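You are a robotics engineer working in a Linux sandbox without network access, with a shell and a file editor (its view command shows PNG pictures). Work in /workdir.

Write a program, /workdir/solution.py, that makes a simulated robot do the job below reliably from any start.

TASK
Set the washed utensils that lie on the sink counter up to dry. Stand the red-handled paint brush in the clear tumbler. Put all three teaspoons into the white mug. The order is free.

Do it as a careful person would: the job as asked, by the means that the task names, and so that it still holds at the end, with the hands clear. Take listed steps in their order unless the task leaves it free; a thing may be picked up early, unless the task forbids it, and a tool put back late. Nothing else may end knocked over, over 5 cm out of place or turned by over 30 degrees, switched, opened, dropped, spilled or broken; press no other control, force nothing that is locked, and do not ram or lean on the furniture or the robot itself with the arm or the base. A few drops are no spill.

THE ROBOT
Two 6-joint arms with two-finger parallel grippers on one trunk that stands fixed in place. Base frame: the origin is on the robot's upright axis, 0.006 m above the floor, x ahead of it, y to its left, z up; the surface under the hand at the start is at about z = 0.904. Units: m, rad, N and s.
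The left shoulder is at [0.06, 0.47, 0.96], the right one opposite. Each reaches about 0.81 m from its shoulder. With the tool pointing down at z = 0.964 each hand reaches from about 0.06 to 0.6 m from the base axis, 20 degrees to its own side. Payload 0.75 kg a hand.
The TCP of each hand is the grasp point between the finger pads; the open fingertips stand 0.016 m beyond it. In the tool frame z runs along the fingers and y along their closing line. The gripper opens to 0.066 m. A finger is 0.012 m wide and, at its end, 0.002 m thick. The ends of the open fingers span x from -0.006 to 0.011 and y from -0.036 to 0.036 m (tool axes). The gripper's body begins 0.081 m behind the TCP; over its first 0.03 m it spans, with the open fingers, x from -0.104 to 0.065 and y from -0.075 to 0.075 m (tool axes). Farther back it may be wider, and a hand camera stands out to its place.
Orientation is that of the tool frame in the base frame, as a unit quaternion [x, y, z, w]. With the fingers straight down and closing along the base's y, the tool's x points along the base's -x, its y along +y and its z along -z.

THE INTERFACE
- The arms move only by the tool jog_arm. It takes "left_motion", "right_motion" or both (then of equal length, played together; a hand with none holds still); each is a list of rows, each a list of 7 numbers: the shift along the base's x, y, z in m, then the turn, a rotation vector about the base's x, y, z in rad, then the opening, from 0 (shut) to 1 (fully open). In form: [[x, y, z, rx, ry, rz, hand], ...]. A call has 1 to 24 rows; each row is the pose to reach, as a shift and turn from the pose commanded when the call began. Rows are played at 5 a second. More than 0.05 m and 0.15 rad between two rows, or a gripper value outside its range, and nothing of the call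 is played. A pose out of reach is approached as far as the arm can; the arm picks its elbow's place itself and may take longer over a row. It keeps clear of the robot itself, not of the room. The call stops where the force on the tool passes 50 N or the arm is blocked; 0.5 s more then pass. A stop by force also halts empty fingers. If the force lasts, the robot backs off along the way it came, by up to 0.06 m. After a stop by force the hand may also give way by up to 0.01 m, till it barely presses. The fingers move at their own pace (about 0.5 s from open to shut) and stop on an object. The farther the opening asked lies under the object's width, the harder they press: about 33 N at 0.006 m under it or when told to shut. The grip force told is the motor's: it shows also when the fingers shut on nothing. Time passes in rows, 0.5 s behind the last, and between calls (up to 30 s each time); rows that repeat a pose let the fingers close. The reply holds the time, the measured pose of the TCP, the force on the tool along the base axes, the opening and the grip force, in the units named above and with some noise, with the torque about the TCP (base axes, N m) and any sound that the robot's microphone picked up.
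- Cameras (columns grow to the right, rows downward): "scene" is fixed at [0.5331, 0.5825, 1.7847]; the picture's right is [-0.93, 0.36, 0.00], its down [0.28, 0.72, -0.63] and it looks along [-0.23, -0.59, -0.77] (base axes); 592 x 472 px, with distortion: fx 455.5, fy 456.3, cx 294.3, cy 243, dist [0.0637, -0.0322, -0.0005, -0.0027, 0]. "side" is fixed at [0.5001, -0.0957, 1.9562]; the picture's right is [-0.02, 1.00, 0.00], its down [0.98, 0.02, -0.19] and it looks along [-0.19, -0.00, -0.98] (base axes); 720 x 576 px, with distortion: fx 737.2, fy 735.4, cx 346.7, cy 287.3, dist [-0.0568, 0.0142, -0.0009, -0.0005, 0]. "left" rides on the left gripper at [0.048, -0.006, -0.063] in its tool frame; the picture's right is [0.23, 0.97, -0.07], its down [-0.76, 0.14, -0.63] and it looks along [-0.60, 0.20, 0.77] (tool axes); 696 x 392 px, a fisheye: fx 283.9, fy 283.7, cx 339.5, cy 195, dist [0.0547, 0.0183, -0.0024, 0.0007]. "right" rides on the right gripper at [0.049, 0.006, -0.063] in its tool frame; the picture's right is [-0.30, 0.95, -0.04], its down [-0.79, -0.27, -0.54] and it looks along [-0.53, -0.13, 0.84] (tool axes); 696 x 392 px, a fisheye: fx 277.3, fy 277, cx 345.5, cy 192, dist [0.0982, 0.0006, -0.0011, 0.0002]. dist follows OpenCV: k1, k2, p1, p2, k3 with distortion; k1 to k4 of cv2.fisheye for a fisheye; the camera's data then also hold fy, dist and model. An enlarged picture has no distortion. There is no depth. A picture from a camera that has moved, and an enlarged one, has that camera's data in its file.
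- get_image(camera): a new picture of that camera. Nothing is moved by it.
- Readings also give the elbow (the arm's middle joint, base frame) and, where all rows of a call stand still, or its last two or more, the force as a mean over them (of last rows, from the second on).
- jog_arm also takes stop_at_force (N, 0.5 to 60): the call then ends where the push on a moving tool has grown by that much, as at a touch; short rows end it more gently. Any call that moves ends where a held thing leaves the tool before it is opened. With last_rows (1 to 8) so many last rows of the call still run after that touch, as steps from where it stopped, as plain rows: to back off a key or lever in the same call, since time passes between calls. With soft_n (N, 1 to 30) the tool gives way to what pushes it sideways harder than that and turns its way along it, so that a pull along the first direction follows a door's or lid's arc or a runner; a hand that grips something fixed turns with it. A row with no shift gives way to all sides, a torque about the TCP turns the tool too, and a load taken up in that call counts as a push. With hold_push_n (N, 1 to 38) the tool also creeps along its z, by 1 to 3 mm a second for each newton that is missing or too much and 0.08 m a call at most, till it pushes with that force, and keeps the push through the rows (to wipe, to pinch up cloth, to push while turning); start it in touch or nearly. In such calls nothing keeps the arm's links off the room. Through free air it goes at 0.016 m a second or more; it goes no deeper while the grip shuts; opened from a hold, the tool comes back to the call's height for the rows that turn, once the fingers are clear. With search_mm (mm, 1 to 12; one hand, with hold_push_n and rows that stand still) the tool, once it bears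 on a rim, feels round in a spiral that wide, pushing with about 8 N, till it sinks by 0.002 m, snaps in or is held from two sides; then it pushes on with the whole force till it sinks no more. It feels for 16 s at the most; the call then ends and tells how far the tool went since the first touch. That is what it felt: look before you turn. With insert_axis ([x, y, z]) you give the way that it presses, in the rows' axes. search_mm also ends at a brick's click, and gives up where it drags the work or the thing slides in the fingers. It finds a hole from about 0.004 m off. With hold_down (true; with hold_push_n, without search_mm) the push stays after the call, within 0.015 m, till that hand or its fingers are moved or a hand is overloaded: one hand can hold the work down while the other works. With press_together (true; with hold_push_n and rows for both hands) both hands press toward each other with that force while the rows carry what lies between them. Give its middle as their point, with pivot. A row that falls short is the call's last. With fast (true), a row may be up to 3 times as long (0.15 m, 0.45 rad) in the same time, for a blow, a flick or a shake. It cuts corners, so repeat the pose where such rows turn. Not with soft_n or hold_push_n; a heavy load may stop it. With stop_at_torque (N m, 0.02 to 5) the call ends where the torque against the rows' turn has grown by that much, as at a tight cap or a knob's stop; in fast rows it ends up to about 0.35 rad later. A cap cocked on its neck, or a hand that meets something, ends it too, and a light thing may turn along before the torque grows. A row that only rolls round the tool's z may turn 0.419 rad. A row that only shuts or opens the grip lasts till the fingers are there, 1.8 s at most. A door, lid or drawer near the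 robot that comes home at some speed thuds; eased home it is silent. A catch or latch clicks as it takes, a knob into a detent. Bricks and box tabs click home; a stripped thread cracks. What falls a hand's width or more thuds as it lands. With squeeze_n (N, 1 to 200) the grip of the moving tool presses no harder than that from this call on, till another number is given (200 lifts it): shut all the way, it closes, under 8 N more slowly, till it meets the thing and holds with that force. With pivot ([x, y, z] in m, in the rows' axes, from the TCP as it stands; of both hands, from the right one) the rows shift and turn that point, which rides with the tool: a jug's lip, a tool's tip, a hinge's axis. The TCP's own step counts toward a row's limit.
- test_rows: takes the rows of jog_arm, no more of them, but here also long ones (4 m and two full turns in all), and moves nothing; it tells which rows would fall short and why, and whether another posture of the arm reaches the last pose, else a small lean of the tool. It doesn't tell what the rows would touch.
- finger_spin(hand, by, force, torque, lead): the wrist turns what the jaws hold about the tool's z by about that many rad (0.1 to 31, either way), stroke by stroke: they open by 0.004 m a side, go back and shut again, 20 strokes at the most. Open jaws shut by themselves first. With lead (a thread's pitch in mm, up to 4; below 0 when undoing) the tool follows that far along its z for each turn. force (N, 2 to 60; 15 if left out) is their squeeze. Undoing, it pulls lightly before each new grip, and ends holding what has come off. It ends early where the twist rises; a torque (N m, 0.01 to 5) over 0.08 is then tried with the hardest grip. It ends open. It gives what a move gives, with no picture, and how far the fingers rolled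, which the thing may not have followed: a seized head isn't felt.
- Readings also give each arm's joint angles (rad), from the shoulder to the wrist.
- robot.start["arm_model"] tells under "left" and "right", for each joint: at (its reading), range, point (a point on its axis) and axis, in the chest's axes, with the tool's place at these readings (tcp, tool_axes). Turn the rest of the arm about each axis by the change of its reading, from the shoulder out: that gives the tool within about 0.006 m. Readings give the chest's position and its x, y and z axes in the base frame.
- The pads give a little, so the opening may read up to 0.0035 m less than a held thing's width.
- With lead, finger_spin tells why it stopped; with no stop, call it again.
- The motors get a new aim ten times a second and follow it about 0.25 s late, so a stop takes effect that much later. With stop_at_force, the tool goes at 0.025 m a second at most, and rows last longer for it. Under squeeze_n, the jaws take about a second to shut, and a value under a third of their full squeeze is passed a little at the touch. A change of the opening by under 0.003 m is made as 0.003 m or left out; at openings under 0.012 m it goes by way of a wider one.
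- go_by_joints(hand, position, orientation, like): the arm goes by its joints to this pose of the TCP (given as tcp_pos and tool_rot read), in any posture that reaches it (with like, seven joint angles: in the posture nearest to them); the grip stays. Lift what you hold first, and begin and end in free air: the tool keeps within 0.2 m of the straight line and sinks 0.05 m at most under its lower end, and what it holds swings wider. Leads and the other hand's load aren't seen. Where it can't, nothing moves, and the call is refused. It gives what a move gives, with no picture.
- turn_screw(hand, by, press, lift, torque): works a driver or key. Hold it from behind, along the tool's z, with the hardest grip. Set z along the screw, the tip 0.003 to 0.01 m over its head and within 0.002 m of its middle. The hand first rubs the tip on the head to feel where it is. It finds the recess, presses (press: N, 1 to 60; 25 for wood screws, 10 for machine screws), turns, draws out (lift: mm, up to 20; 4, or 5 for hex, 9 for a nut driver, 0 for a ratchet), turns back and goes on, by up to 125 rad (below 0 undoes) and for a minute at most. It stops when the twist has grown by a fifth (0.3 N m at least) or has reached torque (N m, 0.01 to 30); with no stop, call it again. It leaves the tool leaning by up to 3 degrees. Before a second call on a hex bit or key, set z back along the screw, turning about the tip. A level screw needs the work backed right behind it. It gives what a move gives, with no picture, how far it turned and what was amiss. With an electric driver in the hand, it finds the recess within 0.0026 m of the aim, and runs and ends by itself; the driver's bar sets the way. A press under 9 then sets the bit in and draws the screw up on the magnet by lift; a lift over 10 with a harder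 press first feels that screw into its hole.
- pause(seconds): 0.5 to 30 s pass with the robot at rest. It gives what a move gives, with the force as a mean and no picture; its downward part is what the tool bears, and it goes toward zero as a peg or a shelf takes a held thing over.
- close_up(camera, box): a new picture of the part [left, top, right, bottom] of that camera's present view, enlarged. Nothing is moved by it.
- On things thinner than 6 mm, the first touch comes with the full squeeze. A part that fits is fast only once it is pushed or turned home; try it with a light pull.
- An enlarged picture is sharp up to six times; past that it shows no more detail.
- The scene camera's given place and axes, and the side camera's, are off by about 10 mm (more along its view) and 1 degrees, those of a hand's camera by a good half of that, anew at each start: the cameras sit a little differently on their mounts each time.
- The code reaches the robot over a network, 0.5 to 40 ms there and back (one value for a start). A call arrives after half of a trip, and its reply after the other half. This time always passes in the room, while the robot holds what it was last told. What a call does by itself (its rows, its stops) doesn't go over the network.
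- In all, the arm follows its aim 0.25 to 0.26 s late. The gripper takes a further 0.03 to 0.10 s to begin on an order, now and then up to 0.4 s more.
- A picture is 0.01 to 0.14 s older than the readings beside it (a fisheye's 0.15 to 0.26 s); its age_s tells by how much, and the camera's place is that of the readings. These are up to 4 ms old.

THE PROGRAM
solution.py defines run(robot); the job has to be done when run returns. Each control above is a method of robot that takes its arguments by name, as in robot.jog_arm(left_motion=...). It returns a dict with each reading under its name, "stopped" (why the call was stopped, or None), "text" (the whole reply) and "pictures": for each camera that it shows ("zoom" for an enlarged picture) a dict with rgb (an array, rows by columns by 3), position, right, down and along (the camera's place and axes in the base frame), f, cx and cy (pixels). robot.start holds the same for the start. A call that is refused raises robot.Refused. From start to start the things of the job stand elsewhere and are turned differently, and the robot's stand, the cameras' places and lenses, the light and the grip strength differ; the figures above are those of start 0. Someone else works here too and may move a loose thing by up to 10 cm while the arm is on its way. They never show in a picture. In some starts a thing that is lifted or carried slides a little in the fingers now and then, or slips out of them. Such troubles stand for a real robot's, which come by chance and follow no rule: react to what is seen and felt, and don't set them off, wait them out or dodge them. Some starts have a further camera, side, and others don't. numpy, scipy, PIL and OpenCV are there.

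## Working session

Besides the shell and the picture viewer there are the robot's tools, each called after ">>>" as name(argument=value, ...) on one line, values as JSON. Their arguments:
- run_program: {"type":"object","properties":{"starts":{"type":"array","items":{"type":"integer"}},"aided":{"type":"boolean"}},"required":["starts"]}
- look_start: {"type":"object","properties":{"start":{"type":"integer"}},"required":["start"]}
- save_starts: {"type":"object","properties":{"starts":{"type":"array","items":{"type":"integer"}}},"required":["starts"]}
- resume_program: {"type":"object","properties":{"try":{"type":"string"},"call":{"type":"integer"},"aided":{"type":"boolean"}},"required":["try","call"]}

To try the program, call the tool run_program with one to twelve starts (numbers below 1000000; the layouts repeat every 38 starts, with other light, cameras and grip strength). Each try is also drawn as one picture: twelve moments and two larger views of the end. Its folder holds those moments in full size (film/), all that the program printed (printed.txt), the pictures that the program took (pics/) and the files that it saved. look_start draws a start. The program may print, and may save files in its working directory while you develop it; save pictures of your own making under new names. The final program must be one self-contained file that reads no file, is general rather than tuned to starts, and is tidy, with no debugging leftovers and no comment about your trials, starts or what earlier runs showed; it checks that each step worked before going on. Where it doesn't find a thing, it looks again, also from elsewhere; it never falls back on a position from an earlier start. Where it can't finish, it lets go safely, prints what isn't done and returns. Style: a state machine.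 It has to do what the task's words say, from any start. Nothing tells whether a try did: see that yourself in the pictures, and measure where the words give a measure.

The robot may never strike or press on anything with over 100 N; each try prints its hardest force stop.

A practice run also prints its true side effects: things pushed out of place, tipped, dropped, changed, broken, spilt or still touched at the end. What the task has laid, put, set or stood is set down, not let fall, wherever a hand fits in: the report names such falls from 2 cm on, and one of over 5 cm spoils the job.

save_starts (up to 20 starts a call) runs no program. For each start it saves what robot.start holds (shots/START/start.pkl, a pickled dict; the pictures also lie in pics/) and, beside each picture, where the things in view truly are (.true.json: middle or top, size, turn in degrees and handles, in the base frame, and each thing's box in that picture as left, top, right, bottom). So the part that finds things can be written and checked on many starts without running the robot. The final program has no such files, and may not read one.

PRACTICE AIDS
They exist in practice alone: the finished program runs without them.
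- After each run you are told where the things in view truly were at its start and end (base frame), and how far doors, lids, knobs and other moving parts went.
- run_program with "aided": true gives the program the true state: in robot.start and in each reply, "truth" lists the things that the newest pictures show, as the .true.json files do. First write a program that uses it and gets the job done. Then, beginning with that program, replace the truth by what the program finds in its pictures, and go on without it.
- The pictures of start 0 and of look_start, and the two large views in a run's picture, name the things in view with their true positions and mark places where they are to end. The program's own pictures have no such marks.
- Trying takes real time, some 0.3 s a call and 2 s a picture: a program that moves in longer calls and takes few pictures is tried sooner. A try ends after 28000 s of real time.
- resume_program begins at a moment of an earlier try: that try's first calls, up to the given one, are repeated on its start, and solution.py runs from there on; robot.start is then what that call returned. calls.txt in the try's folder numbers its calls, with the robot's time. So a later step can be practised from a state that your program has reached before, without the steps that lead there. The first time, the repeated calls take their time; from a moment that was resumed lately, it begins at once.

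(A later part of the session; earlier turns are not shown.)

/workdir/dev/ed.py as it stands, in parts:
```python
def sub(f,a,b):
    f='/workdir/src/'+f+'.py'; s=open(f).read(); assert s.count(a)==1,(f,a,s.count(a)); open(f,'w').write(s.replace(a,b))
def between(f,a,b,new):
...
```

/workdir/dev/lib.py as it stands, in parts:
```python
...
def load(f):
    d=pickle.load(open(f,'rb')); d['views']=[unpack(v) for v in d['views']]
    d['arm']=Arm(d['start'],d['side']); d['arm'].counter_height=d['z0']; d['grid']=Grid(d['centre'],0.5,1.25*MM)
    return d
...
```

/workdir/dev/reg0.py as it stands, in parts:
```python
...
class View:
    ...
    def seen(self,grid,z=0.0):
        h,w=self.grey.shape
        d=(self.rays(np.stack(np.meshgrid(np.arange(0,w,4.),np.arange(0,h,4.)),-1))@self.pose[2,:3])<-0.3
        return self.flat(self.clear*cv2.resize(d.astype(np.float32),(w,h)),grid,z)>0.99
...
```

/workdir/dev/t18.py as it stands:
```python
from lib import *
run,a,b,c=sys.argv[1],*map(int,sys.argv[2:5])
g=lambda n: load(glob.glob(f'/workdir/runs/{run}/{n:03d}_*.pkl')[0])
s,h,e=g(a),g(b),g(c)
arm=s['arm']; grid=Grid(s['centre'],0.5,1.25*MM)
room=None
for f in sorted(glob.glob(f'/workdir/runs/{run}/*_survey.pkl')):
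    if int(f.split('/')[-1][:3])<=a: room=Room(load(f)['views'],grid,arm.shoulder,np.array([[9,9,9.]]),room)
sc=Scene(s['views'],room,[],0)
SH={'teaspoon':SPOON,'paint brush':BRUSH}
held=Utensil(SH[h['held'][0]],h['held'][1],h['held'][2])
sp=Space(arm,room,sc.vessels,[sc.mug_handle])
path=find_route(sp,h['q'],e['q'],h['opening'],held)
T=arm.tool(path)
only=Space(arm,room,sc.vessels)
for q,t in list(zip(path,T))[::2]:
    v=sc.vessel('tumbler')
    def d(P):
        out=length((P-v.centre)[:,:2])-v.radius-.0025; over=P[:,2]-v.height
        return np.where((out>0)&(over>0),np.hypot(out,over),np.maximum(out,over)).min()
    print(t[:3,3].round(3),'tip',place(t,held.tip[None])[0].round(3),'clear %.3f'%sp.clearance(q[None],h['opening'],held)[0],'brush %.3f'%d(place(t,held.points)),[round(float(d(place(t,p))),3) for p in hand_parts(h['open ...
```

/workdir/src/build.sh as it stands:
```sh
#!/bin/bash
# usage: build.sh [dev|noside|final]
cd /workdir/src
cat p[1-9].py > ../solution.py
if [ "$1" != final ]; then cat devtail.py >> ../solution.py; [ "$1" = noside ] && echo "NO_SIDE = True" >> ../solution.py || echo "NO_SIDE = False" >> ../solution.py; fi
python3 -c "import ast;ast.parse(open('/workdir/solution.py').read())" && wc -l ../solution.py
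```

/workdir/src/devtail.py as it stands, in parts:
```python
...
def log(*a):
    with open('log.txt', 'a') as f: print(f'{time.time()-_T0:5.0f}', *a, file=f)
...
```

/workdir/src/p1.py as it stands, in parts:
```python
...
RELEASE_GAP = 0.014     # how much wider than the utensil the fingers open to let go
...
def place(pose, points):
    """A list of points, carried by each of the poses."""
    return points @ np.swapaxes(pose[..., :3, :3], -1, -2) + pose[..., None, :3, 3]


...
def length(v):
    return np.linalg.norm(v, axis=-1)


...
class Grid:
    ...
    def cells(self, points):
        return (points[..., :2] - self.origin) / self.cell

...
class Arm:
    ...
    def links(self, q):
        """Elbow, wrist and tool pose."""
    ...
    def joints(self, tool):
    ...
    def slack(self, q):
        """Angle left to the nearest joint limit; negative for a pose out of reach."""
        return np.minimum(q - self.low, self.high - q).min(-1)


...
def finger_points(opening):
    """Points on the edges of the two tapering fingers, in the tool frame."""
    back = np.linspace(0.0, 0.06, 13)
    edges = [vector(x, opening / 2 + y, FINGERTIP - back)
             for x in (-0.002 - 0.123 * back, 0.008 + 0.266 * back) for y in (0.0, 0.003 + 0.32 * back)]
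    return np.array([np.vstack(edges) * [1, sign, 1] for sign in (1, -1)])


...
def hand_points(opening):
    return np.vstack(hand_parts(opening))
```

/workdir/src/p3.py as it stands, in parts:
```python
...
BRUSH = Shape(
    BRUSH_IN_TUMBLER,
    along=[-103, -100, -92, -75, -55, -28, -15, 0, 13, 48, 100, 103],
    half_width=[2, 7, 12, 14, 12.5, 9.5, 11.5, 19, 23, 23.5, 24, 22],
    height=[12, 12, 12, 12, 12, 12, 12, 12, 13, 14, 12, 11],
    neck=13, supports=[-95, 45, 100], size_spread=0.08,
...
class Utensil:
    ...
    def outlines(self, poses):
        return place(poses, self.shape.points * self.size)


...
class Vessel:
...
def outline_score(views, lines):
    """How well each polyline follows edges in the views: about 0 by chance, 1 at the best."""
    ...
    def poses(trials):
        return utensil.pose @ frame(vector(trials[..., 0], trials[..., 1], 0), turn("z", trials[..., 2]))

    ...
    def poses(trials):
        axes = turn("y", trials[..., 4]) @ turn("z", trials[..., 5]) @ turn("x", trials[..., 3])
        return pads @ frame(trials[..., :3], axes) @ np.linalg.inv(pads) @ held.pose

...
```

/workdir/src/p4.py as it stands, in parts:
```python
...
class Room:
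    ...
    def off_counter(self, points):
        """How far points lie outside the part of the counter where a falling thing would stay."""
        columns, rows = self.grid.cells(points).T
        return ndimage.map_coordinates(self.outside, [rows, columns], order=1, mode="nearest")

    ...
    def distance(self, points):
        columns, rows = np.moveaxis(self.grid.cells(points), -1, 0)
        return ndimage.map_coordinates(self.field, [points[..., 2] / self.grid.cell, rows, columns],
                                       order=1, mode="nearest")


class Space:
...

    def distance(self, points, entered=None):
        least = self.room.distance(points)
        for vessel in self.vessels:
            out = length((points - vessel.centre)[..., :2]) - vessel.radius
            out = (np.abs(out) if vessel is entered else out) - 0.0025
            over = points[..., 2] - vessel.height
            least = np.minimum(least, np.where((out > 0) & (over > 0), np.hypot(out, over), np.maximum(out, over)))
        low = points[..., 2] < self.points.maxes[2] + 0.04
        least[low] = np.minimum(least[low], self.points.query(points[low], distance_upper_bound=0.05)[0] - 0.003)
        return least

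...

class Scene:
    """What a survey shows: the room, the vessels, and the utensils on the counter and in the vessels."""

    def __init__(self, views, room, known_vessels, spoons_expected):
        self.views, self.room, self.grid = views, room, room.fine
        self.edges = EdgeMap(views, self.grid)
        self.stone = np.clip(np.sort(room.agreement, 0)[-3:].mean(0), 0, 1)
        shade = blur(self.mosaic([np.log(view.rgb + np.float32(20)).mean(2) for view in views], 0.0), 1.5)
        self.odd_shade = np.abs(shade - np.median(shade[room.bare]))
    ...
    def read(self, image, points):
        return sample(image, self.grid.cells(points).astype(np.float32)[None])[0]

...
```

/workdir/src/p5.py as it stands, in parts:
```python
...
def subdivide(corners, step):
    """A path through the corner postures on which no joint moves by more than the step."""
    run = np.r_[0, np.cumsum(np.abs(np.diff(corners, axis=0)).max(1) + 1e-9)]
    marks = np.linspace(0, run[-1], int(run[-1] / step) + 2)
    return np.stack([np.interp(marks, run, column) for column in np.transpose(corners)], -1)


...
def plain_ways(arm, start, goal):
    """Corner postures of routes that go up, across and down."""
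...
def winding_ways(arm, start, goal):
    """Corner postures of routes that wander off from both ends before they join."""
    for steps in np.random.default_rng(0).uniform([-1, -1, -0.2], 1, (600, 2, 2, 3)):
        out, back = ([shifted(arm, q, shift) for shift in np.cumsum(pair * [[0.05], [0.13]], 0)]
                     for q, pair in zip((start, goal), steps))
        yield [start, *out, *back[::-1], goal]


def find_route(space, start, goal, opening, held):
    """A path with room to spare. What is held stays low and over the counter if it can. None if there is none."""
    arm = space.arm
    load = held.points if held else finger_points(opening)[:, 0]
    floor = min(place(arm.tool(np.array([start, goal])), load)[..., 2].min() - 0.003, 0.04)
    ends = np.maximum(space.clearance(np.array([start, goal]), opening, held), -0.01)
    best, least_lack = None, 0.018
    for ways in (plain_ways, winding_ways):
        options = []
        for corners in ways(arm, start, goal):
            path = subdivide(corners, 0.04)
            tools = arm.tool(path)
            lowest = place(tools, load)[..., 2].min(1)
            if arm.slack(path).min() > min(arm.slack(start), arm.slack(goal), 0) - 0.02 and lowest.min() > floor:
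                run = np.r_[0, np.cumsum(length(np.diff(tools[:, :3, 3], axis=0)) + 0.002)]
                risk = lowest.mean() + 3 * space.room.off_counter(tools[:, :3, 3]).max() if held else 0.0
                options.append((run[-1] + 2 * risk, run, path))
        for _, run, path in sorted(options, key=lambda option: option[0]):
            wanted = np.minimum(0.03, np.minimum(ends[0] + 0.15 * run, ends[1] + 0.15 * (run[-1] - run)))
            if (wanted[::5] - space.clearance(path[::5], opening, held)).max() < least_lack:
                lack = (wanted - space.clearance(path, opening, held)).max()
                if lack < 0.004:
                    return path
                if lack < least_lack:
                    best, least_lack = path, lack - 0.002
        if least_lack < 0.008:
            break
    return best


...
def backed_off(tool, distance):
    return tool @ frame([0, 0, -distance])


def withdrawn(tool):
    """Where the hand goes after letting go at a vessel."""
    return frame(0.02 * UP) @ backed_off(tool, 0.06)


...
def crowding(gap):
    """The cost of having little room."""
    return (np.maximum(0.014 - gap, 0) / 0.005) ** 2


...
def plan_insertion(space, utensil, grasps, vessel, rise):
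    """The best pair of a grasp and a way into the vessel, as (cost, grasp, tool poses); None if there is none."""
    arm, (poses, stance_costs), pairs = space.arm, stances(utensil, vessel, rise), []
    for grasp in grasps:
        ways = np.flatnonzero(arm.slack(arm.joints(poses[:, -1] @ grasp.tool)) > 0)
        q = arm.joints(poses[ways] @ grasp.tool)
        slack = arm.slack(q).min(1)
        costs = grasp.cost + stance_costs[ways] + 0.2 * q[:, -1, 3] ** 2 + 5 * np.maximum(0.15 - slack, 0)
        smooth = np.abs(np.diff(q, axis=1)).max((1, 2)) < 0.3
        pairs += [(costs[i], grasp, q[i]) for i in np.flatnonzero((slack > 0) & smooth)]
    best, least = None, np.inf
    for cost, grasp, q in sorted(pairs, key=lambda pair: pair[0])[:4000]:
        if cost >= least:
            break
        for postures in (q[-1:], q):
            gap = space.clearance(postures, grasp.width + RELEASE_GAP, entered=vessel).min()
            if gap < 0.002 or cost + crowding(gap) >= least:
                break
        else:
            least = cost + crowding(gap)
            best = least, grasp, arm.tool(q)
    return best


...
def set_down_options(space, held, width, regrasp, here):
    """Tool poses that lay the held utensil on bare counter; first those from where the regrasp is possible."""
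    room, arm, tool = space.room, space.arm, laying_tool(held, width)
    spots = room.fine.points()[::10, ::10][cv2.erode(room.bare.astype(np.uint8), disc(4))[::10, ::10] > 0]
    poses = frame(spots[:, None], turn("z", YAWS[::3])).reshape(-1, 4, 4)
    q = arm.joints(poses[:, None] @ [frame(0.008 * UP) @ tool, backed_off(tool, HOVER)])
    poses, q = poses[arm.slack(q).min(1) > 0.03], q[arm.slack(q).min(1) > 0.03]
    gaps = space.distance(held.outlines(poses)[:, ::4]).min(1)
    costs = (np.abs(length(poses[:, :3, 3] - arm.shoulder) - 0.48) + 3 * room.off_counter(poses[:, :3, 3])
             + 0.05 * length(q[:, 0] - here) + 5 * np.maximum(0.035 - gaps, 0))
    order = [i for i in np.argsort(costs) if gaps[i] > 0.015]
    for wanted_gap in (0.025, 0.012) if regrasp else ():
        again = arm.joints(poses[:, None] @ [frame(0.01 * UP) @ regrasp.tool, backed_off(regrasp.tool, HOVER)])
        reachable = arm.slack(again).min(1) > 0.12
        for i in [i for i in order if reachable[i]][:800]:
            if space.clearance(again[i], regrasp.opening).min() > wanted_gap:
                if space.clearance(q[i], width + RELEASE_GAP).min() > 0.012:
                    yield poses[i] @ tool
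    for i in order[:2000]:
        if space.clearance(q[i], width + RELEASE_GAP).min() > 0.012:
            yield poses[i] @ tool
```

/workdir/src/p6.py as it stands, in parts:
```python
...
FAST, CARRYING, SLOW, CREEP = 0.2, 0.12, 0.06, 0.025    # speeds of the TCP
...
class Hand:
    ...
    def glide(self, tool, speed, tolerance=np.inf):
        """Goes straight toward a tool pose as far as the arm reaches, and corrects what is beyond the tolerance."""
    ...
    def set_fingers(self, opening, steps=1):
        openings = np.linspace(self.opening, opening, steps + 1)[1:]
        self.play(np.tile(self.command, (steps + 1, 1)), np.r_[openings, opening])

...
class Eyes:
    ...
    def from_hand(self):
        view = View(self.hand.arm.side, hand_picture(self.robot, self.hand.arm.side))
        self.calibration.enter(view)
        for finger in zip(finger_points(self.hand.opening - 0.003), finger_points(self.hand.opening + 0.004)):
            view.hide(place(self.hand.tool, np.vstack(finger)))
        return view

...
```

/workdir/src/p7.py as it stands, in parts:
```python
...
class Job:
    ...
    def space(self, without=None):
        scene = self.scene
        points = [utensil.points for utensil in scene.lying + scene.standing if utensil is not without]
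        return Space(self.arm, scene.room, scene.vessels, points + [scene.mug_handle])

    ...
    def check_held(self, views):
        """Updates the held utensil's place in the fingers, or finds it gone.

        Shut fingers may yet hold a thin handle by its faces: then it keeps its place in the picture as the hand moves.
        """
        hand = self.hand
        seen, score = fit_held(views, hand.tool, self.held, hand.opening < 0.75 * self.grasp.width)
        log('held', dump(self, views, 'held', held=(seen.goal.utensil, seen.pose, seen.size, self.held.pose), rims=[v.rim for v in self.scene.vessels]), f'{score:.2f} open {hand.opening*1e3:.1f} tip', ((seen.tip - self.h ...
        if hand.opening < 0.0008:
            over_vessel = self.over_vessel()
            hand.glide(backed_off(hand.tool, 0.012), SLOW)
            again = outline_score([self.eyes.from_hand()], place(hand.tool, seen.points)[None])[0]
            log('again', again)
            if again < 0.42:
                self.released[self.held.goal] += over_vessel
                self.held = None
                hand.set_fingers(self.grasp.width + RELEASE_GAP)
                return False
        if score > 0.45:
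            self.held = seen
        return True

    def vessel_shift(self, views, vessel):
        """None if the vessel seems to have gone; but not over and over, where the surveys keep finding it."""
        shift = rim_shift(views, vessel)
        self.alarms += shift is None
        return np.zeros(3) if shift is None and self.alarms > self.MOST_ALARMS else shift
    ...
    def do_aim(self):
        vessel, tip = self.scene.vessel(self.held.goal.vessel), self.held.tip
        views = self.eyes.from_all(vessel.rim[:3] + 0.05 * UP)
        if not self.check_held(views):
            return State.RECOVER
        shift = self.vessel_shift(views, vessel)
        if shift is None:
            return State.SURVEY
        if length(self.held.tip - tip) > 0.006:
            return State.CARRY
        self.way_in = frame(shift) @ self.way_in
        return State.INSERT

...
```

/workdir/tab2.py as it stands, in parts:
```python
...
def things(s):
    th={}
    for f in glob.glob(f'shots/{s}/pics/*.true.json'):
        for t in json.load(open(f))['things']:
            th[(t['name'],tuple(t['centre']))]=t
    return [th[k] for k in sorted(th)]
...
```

```bash
cd /workdir/dev && cat ed.py && cat > /tmp/e.py <<'E'
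import sys; sys.path.insert(0,'/workdir/dev')
from ed import *
import os; os.chdir('/workdir/src')
def rep(f,a,b):
    s=open(f).read(); assert s.count(a)==1,(f,a,s.count(a)); open(f,'w').write(s.replace(a,b))
s=open('p4.py').read()
a=s.index('    def distance(self, points, entered=None):'); b=s.index('class Scene:')
s=s[:a]+'''    def to_things(self, points, entered=None):
        least = np.ones(points.shape[:-1])
        for vessel in self.vessels:
            out = length((points - vessel.centre)[..., :2]) - vessel.radius
            out = (np.abs(out) if vessel is entered else out) - 0.0025
            over = points[..., 2] - vessel.height
            least = np.minimum(least, np.where((out > 0) & (over > 0), np.hypot(out, over), np.maximum(out, over)))
        low = points[..., 2] < self.points.maxes[2] + 0.04
        least[low] = np.minimum(least[low], self.points.query(points[low], distance_upper_bound=0.05)[0] - 0.003)
        return least

    def distance(self, points):
        return np.minimum(self.room.distance(points), self.to_things(points))

    def gaps(self, q, opening, held=None, entered=None):
        """At each posture, the gaps of hand, forearm and load to the counter, to the room and to the things.

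        The fingers and their load may come down to the counter.
        """
        elbow, wrist, tool = self.arm.links(q)
        hand, forearm = place(tool, hand_points(opening)), np.linspace(elbow, wrist, 9, axis=-2)
        gaps = [hand[..., finger_points(opening)[..., 0].size:, 2], forearm[..., 2] - 0.05]
        for points, radius in [(hand, 0.0), (forearm, 0.04)] + ([(place(tool, held.points), 0.0)] if held else []):
            gaps += [self.room.distance(points) - radius, self.to_things(points, entered) - radius]
        return np.stack([gap.min(-1) for gap in gaps], -1)

    def clearance(self, q, opening, held=None, entered=None):
        return self.gaps(q, opening, held, entered).min(-1)


'''+s[b:]
open('p4.py','w').write(s)
rep('p5.py','ends = np.maximum(space.clearance(np.array([start, goal]), opening, held), -0.01)','ends = np.maximum(space.gaps(np.array([start, goal]), opening, held), -0.01)')
rep('p5.py','options.append((run[-1] + 2 * risk, run, path))','options.append((run[-1] + 2 * risk, run[:, None], path))')
rep('p5.py','space.clearance(path[::5], opening, held)','space.gaps(path[::5], opening, held)')
rep('p5.py','lack = (wanted - space.clearance(path, opening, held)).max()','lack = (wanted - space.gaps(path, opening, held)).max()')
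rep('p5.py','''        if cost >= least:
            break
        for postures''','''        if cost >= least:
            break
        cost += min(crowding(space.room.distance(place(arm.tool(q) @ np.linalg.inv(grasp.tool), outline)).min()), 3.0)
        for postures''')
rep('p5.py','''    best, least = None, np.inf
    for cost, grasp''','''    best, least, outline = None, np.inf, utensil.outlines(np.eye(4))[::4]
    for cost, grasp''')
rep('p5.py','''    gaps = space.distance(held.outlines(poses)[:, ::4]).min(1)
    costs = (np.abs(length(poses[:, :3, 3] - arm.shoulder) - 0.48) + 3 * room.off_counter(poses[:, :3, 3])
''','''    outlines = held.outlines(poses)[:, ::4]
    gaps = space.distance(outlines).min(1)
    costs = (np.abs(length(poses[:, :3, 3] - arm.shoulder) - 0.48) + 3 * room.off_counter(outlines).max(1)
''')
rep('p4.py','''        columns, rows = self.grid.cells(points).T
''','''        columns, rows = np.moveaxis(self.grid.cells(points), -1, 0)
''')
rep('p7.py','''        if hand.opening < 0.0008:
            over_vessel = self.over_vessel()
            hand.glide(backed_off(hand.tool, 0.012), SLOW)
            again = outline_score([self.eyes.from_hand()], place(hand.tool, seen.points)[None])[0]
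            log('again', again)
            if again < 0.42:
                self.released[self.held.goal] += over_vessel
                self.held = None
                hand.set_fingers(self.grasp.width + RELEASE_GAP)
                return False
        if score > 0.45:
            self.held = seen
        return True
''','''        if hand.opening < 0.0008:
            over_vessel = self.over_vessel()
            if self.held.shape is BRUSH or not self.moves_along(seen):
                self.released[self.held.goal] += over_vessel
                self.held = None
                hand.set_fingers(self.grasp.width + RELEASE_GAP)
                return False
        if score > 0.45:
            self.held = seen
        return True

    def moves_along(self, spoon):
        """Shut fingers may yet hold a thin handle by its faces: then it keeps its place in the picture."""
        self.hand.glide(backed_off(self.hand.tool, 0.012), SLOW)
        score = outline_score([self.eyes.from_hand()], place(self.hand.tool, spoon.points)[None])[0]
        log('again', score)
        return score > 0.42
''')
rep('p7.py','''        """Updates the held utensil's place in the fingers, or finds it gone.

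        Shut fingers may yet hold a thin handle by its faces: then it keeps its place in the picture as the hand moves.
        """
''','''        """Updates the held utensil's place in the fingers, or finds it gone."""
''')
rep('p7.py','if length(self.held.tip - tip) > 0.006:','if length(self.held.tip - tip) > 0.004 + 0.002 * self.aims:')
E
python3 /tmp/e.py && cat > rp.py <<'E'
import os
def rep(f,a,b):
    f='/workdir/src/'+f; s=open(f).read(); assert s.count(a)==1,(f,a,s.count(a)); open(f,'w').write(s.replace(a,b))
def span(f,a,b,new):
    f='/workdir/src/'+f; s=open(f).read(); i=s.index(a); j=s.index(b,i); open(f,'w').write(s[:i]+new+s[j:])
E
OMP_NUM_THREADS=1 python3 t18.py 014_start1 32 34 35 | cut -c1-90 | tail -14; cat t11.py; ls /tmp/*.pkl 2>/dev/null | head -20
```

```text
def sub(f,a,b):
    f='/workdir/src/'+f+'.py'; s=open(f).read(); assert s.count(a)==1,(f,a,s.count(a)); open(f,'w').write(s.replace(a,b))
def between(f,a,b,new):
    f='/workdir/src/'+f+'.py'; s=open(f).read(); i=s.index(a); j=s.index(b,i) if b else len(s); open(f,'w').write(s[:i]+new+s[j:])
[ 0.548 -0.249  0.147] tip [ 0.47  -0.337  0.062] clear 0.048 brush 0.048 [0.054, 0.049, 0
[ 0.556 -0.257  0.157] tip [ 0.477 -0.336  0.065] clear 0.049 brush 0.049 [0.053, 0.059, 0
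[ 0.563 -0.266  0.168] tip [ 0.484 -0.335  0.068] clear 0.050 brush 0.050 [0.058, 0.07, 0.
[ 0.57  -0.274  0.179] tip [ 0.492 -0.333  0.072] clear 0.050 brush 0.050 [0.067, 0.08, 0.
[ 0.576 -0.283  0.19 ] tip [ 0.5   -0.331  0.077] clear 0.049 brush 0.049 [0.079, 0.09, 0.
[ 0.581 -0.291  0.202] tip [ 0.509 -0.329  0.082] clear 0.048 brush 0.048 [0.092, 0.101, 0
[ 0.586 -0.299  0.213] tip [ 0.517 -0.327  0.089] clear 0.047 brush 0.047 [0.105, 0.111, 0
[ 0.591 -0.308  0.225] tip [ 0.526 -0.325  0.096] clear 0.045 brush 0.045 [0.119, 0.122, 0
[ 0.594 -0.316  0.237] tip [ 0.535 -0.323  0.105] clear 0.042 brush 0.042 [0.132, 0.134, 0
[ 0.603 -0.316  0.243] tip [ 0.547 -0.317  0.11 ] clear 0.036 brush 0.036 [0.14, 0.14, 0.1
[ 0.617 -0.308  0.244] tip [ 0.561 -0.309  0.111] clear 0.025 brush 0.027 [0.141, 0.141, 0
[ 0.63  -0.299  0.245] tip [ 0.574 -0.301  0.111] clear 0.012 brush 0.024 [0.142, 0.141, 0
[ 0.643 -0.291  0.244] tip [ 0.587 -0.293  0.111] clear -0.010 brush 0.024 [0.141, 0.141, 
[ 0.655 -0.283  0.242] tip [ 0.599 -0.284  0.109] clear -0.016 brush 0.022 [0.142, 0.141, 
from lib import *
class R: start={'pictures':{}}
for s in sys.argv[1:]:
    j=Job(R); j.arm,j.scene,q=pickle.load(open(f'/tmp/scene{s}.pkl','rb')); o=s; t0=time.time()
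    for u in j.scene.lying: u.shape=SPOON if u.goal.count==3 else BRUSH
    for it in range(10):
        if j.do_choose() is not State.APPROACH: break
        u,g=j.target,j.grasp; o+=f' | {u.goal.utensil[0]}({desc(g)})'; j.missed_at.pop()
        def go(T,op,held):
            global q,o
            q1=j.arm.joints(T); p=find_route(j.space(),q,q1,op,held)
            if p is None: pickle.dump((j.space(),q,q1,op,held),open(f"/tmp/nr{s}.pkl","wb"))
            q=q1
            if p is None: o+=' NOROUTE'
        go(backed_off(u.pose@g.tool,HOVER),g.opening,None)
        j.scene.lying.remove(u); held=replace(u,pose=np.linalg.inv(g.tool)); q=j.arm.joints(backed_off(u.pose@g.tool,0.035))
        if j.regrasp:
            T=next(set_down_options(j.space(),held,g.width,j.regrasp,q),None)
            if T is None: o+=' NOSPOT'; break
            go(backed_off(T,0.035),g.width,held); u.pose=T@np.linalg.inv(laying_tool(held,g.width)); j.scene.lying.append(u); o+=f' move'; j.set_downs+=1
        else:
            c,_,P=j.insertion(held,[g]); go(P[0],g.width,held); o+=f' in {c:.1f}'; j.set_downs=0; j.released[u.goal]+=1
            q=j.arm.joints(withdrawn(P[-1])); ve=j.scene.vessel(u.goal.vessel); w=bearing(-u.goal.lower_end*(P[-1]@held.pose)[:3,0])
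            if j.arm.slack(q)<0: o+=f' W{j.arm.slack(q):.2f}'
            j.scene.standing.append(replace(u,pose=leaning(u,ve.centre+u.goal.floor*UP-0.028*compass(w),w,0.62,0)))
    print(o,'LEFT',len(j.scene.lying),f'{time.time()-t0:.0f}s',flush=True)
/tmp/c0.pkl
/tmp/c1.pkl
/tmp/log.pkl
/tmp/nr23.pkl
/tmp/scene1.pkl
/tmp/scene12.pkl
/tmp/scene16.pkl
/tmp/scene19.pkl
/tmp/scene21.pkl
/tmp/scene22.pkl
/tmp/scene23.pkl
/tmp/scene26.pkl
/tmp/scene3.pkl
/tmp/scene36.pkl
/tmp/scene7.pkl
/tmp/scene8.pkl
/tmp/v0.pkl
/tmp/v1.pkl
/tmp/v3.pkl
/tmp/v5.pkl
```

```bash
cd /workdir/dev && export OMP_NUM_THREADS=1; (timeout 560 python3 t11.py 1 12 16 19 21 22 > /tmp/o1 2>&1 &  timeout 560 python3 t11.py 23 26 3 36 7 8 > /tmp/o2 2>&1; wait); cat /tmp/o1 /tmp/o2 | cut -c1-260
```

```text
1 | t(-6/-30/7) move | t(-30/10/0) in 3.8 | t(-6/-20/7) move | t(-23/20/0) in 3.0 | t(-5/20/-42) move | t(-22/10/0) in 2.5 | p(30/-10/-7) in 1.3 LEFT 0 15s
12 | t(-5/-0/0) move | t(-12/30/0) in 2.5 | t(-12/20/0) in 2.5 | t(-5/-10/-14) NOROUTE move | t(-12/30/0) in 1.8 | p(29/-10/0) in 1.2 LEFT 0 46s
16 | t(-23/20/0) in 3.3 | t(-22/10/0) in 2.9 | t(-23/20/-7) in 3.0 | p(27/-20/0) in 0.6 LEFT 0 16s
19 | t(-6/-10/0) move | t(-23/20/0) in 3.2 | t(-6/-20/7) move | t(-23/20/0) in 2.1 | t(-5/0/-14) move | t(-22/10/0) in 2.0 | p(29/-20/0) in 0.6 LEFT 0 35s
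21 | t(-23/30/0) in 3.3 | t(-6/-10/0) move | t(-23/20/0) in 2.1 | t(-5/10/-14) move | t(-12/30/0) in 1.8 | p(28/-20/0) in 0.8 LEFT 0 35s
22 | t(-12/30/0) in 2.5 | t(-5/-0/7) move | t(-23/20/0) in 2.1 | t(-6/-30/7) move | t(-12/30/0) in 1.8 | p(29/-10/0) in 0.7 LEFT 0 39s
23 | t(-6/-10/0) move | t(-12/30/0) in 2.5 | t(-6/-20/7) move | t(-23/20/0) in 2.1 | t(-22/-0/21) in 7.5 | p(28/-10/0) in 1.5 LEFT 0 42s
26 | t(-23/20/7) in 4.4 | t(-5/-0/0) move | t(-23/20/0) in 2.0 | t(-5/10/-14) move | t(-23/20/0) in 2.0 | p(28/-20/0) in 0.6 LEFT 0 28s
3 | t(-23/30/0) in 2.6 | t(-30/10/0) in 3.1 | t(-30/-0/0) in 3.4 | p(29/-20/0) in 0.6 LEFT 0 25s
36 | t(-23/30/0) in 2.5 | t(-12/20/0) in 2.6 | t(-5/-0/0) move | t(-12/30/0) in 1.8 | p(29/0/7) in 1.9 LEFT 0 31s
7 | t(-23/20/0) in 3.1 | t(-22/10/7) in 3.8 | t(-6/-30/7) move | t(-22/10/0) in 2.1 | p(-28/0/-35) move | p(27/-20/0) in 0.6 LEFT 0 14s
8 | t(-5/-0/0) move | t(-23/30/0) in 2.5 | t(-22/10/7) in 4.0 | t(-5/0/-21) move | t(-12/30/0) in 1.8 | p(29/-20/0) in 1.0 LEFT 0 38s
```

```bash
cd /workdir/dev && export OMP_NUM_THREADS=1; cat > t19.py <<'E'
from lib import *
sp,q,q1,op,held=pickle.load(open('/tmp/nr12.pkl','rb'))
print(sp.gaps(np.array([q,q1]),op,held), sp.arm.tool(q)[:3,3], sp.arm.tool(q1)[:3,3], q,q1, [ (v.name,v.rim) for v in sp.vessels])
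arm=sp.arm; res=[]
ends=np.maximum(sp.gaps(np.array([q,q1]),op,held),-.01)
for corners in chain(plain_ways(arm,q,q1),winding_ways(arm,q,q1)):
    path=subdivide(corners,.04)
    if arm.slack(path).min()>-0.02:
        run=np.r_[0,np.cumsum(length(np.diff(arm.tool(path)[:,:3,3],axis=0))+.002)][:,None]
        wanted=np.minimum(0.03,np.minimum(ends[0]+.15*run,ends[1]+.15*(run[-1]-run)))
        G=sp.gaps(path,op,held); res.append(((wanted-G).max(),(wanted-G).max(0),G.min(0)))
for r in sorted(res,key=lambda r:r[0])[:4]: print(r)
E
python3 t19.py
```

```text
[[ 0.153  0.244 -0.04   0.049 -0.008  0.196]
 [ 0.1    0.181  0.034  0.045  0.1    0.147]] [ 0.486 -0.383  0.162] [ 0.539 -0.198  0.075] [-0.097  0.595  0.94   0.736  1.88  -1.849] [ 0.622  0.901  0.552 -0.295  1.632  2.332] [('mug', array([ 0.477, -0.354,  0.096,  0.038])), ('jar', array([ 0.65 , -0.025,  0.091,  0.032])), ('tumbler', array([0.503, 0.036, 0.089, 0.038]))]
(np.float64(0.029813479397989902), array([-0.023, -0.096,  0.03 ,  0.024,  0.   , -0.069]), array([ 0.053,  0.126, -0.04 ,  0.006, -0.008,  0.099]))
(np.float64(0.029813479397989902), array([-0.07 , -0.151,  0.03 ,  0.01 ,  0.   , -0.117]), array([ 0.1  ,  0.181, -0.04 ,  0.02 , -0.008,  0.147]))
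(np.float64(0.029813479397989902), array([-0.061, -0.151,  0.03 , -0.014,  0.002, -0.117]), array([ 0.091,  0.181, -0.04 ,  0.044, -0.008,  0.147]))
(np.float64(0.029813479397989902), array([-0.07 , -0.124,  0.03 ,  0.024,  0.   , -0.075]), array([ 0.1  ,  0.154, -0.04 ,  0.006, -0.008,  0.105]))
```

```bash
cd /workdir/dev && export OMP_NUM_THREADS=1; python3 - <<'E'
from ed import *
sub('p5','''    ends = np.maximum(space.gaps(np.array([start, goal]), opening, held), -0.01)
''','''    ends = space.gaps(np.array([start, goal]), opening, held)
''')
sub('p5','''            wanted = np.minimum(0.03, np.minimum(ends[0] + 0.15 * run, ends[1] + 0.15 * (run[-1] - run)))
''','''            wanted = np.minimum(wanted_gaps(ends[0], run), wanted_gaps(ends[1], run[-1] - run))
''')
sub('p5','''def find_route(''','''def wanted_gaps(end_gaps, run):
    """The gaps have to widen with the distance from a route's end."""
    return np.minimum(np.minimum(end_gaps + 0.6 * run, np.maximum(end_gaps, -0.005) + 0.15 * run), 0.03)


def find_route(''')
sub('p5','''        for postures in (q[-1:], q):
''','''        after = np.clip(arm.joints(withdrawn(arm.tool(q[-1:]))), arm.low, arm.high)
        for postures in (q[-1:], np.vstack([q, after])):
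''')
E
(timeout 560 python3 t11.py 1 12 16 19 21 22 > /tmp/o1 2>&1 &  timeout 560 python3 t11.py 23 26 3 36 7 8 > /tmp/o2 2>&1; wait); cat /tmp/o1 /tmp/o2 | cut -c1-260; ../src/build.sh dev
```

```text
1 | t(-6/-30/7) move | t(-30/10/0) in 3.8 | t(-6/-20/7) move | t(-23/20/0) in 3.0 | t(-5/20/-42) move | t(-22/10/0) in 2.5 | p(30/-10/-7) in 1.3 LEFT 0 19s
12 | t(-5/-0/0) move | t(-12/30/0) in 2.5 | t(-12/20/0) in 2.5 | t(-5/-10/-14) move | t(-12/30/0) in 1.8 | p(29/-10/0) in 1.2 LEFT 0 56s
16 | t(-23/20/0) in 3.3 | t(-22/10/0) in 2.9 | t(-23/20/-7) in 3.0 | p(27/-20/0) in 0.6 LEFT 0 21s
19 | t(-6/-10/0) move | t(-23/20/0) in 3.2 | t(-6/-20/7) move | t(-23/20/0) in 2.1 | t(-5/0/-14) move | t(-22/10/0) in 2.0 | p(29/-20/0) in 0.6 LEFT 0 43s
21 | t(-23/30/0) in 3.3 | t(-6/-10/0) move | t(-23/20/0) in 2.1 | t(-5/10/-14) move | t(-12/30/0) in 1.8 | p(28/-20/0) in 0.8 LEFT 0 42s
22 | t(-12/30/0) in 2.5 | t(-5/-0/7) move | t(-23/20/0) in 2.1 | t(-6/-30/7) move | t(-12/30/0) in 1.8 | p(29/-10/0) in 0.7 LEFT 0 44s
23 | t(-6/-10/0) move | t(-12/30/0) in 2.5 | t(-6/-20/7) move | t(-23/20/0) in 2.1 | t(-22/-0/21) in 7.5 | p(28/-10/0) in 1.5 LEFT 0 55s
26 | t(-23/20/7) in 4.4 | t(-5/-0/0) move | t(-23/20/0) in 2.0 | t(-5/10/-14) move | t(-23/20/0) in 2.0 | p(28/-20/0) in 0.6 LEFT 0 35s
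3 | t(-23/30/0) in 2.6 | t(-30/10/0) in 3.1 | t(-30/-0/0) in 3.4 | p(29/-20/0) in 0.6 LEFT 0 31s
36 | t(-23/30/0) in 2.5 | t(-12/20/0) in 2.6 | t(-5/-0/0) move | t(-12/30/0) in 1.8 | p(29/0/7) in 1.9 LEFT 0 37s
7 | t(-23/20/0) in 3.1 | t(-22/10/7) in 3.8 | t(-6/-30/7) move | t(-22/10/0) in 2.1 | p(-28/0/-35) move | p(27/-20/0) in 0.6 LEFT 0 15s
8 | t(-5/-0/0) move | t(-23/30/0) in 2.5 | t(-22/10/7) in 4.0 | t(-5/0/-21) move | t(-12/30/0) in 1.8 | p(29/-20/0) in 1.0 LEFT 0 44s
1668 ../solution.py
```

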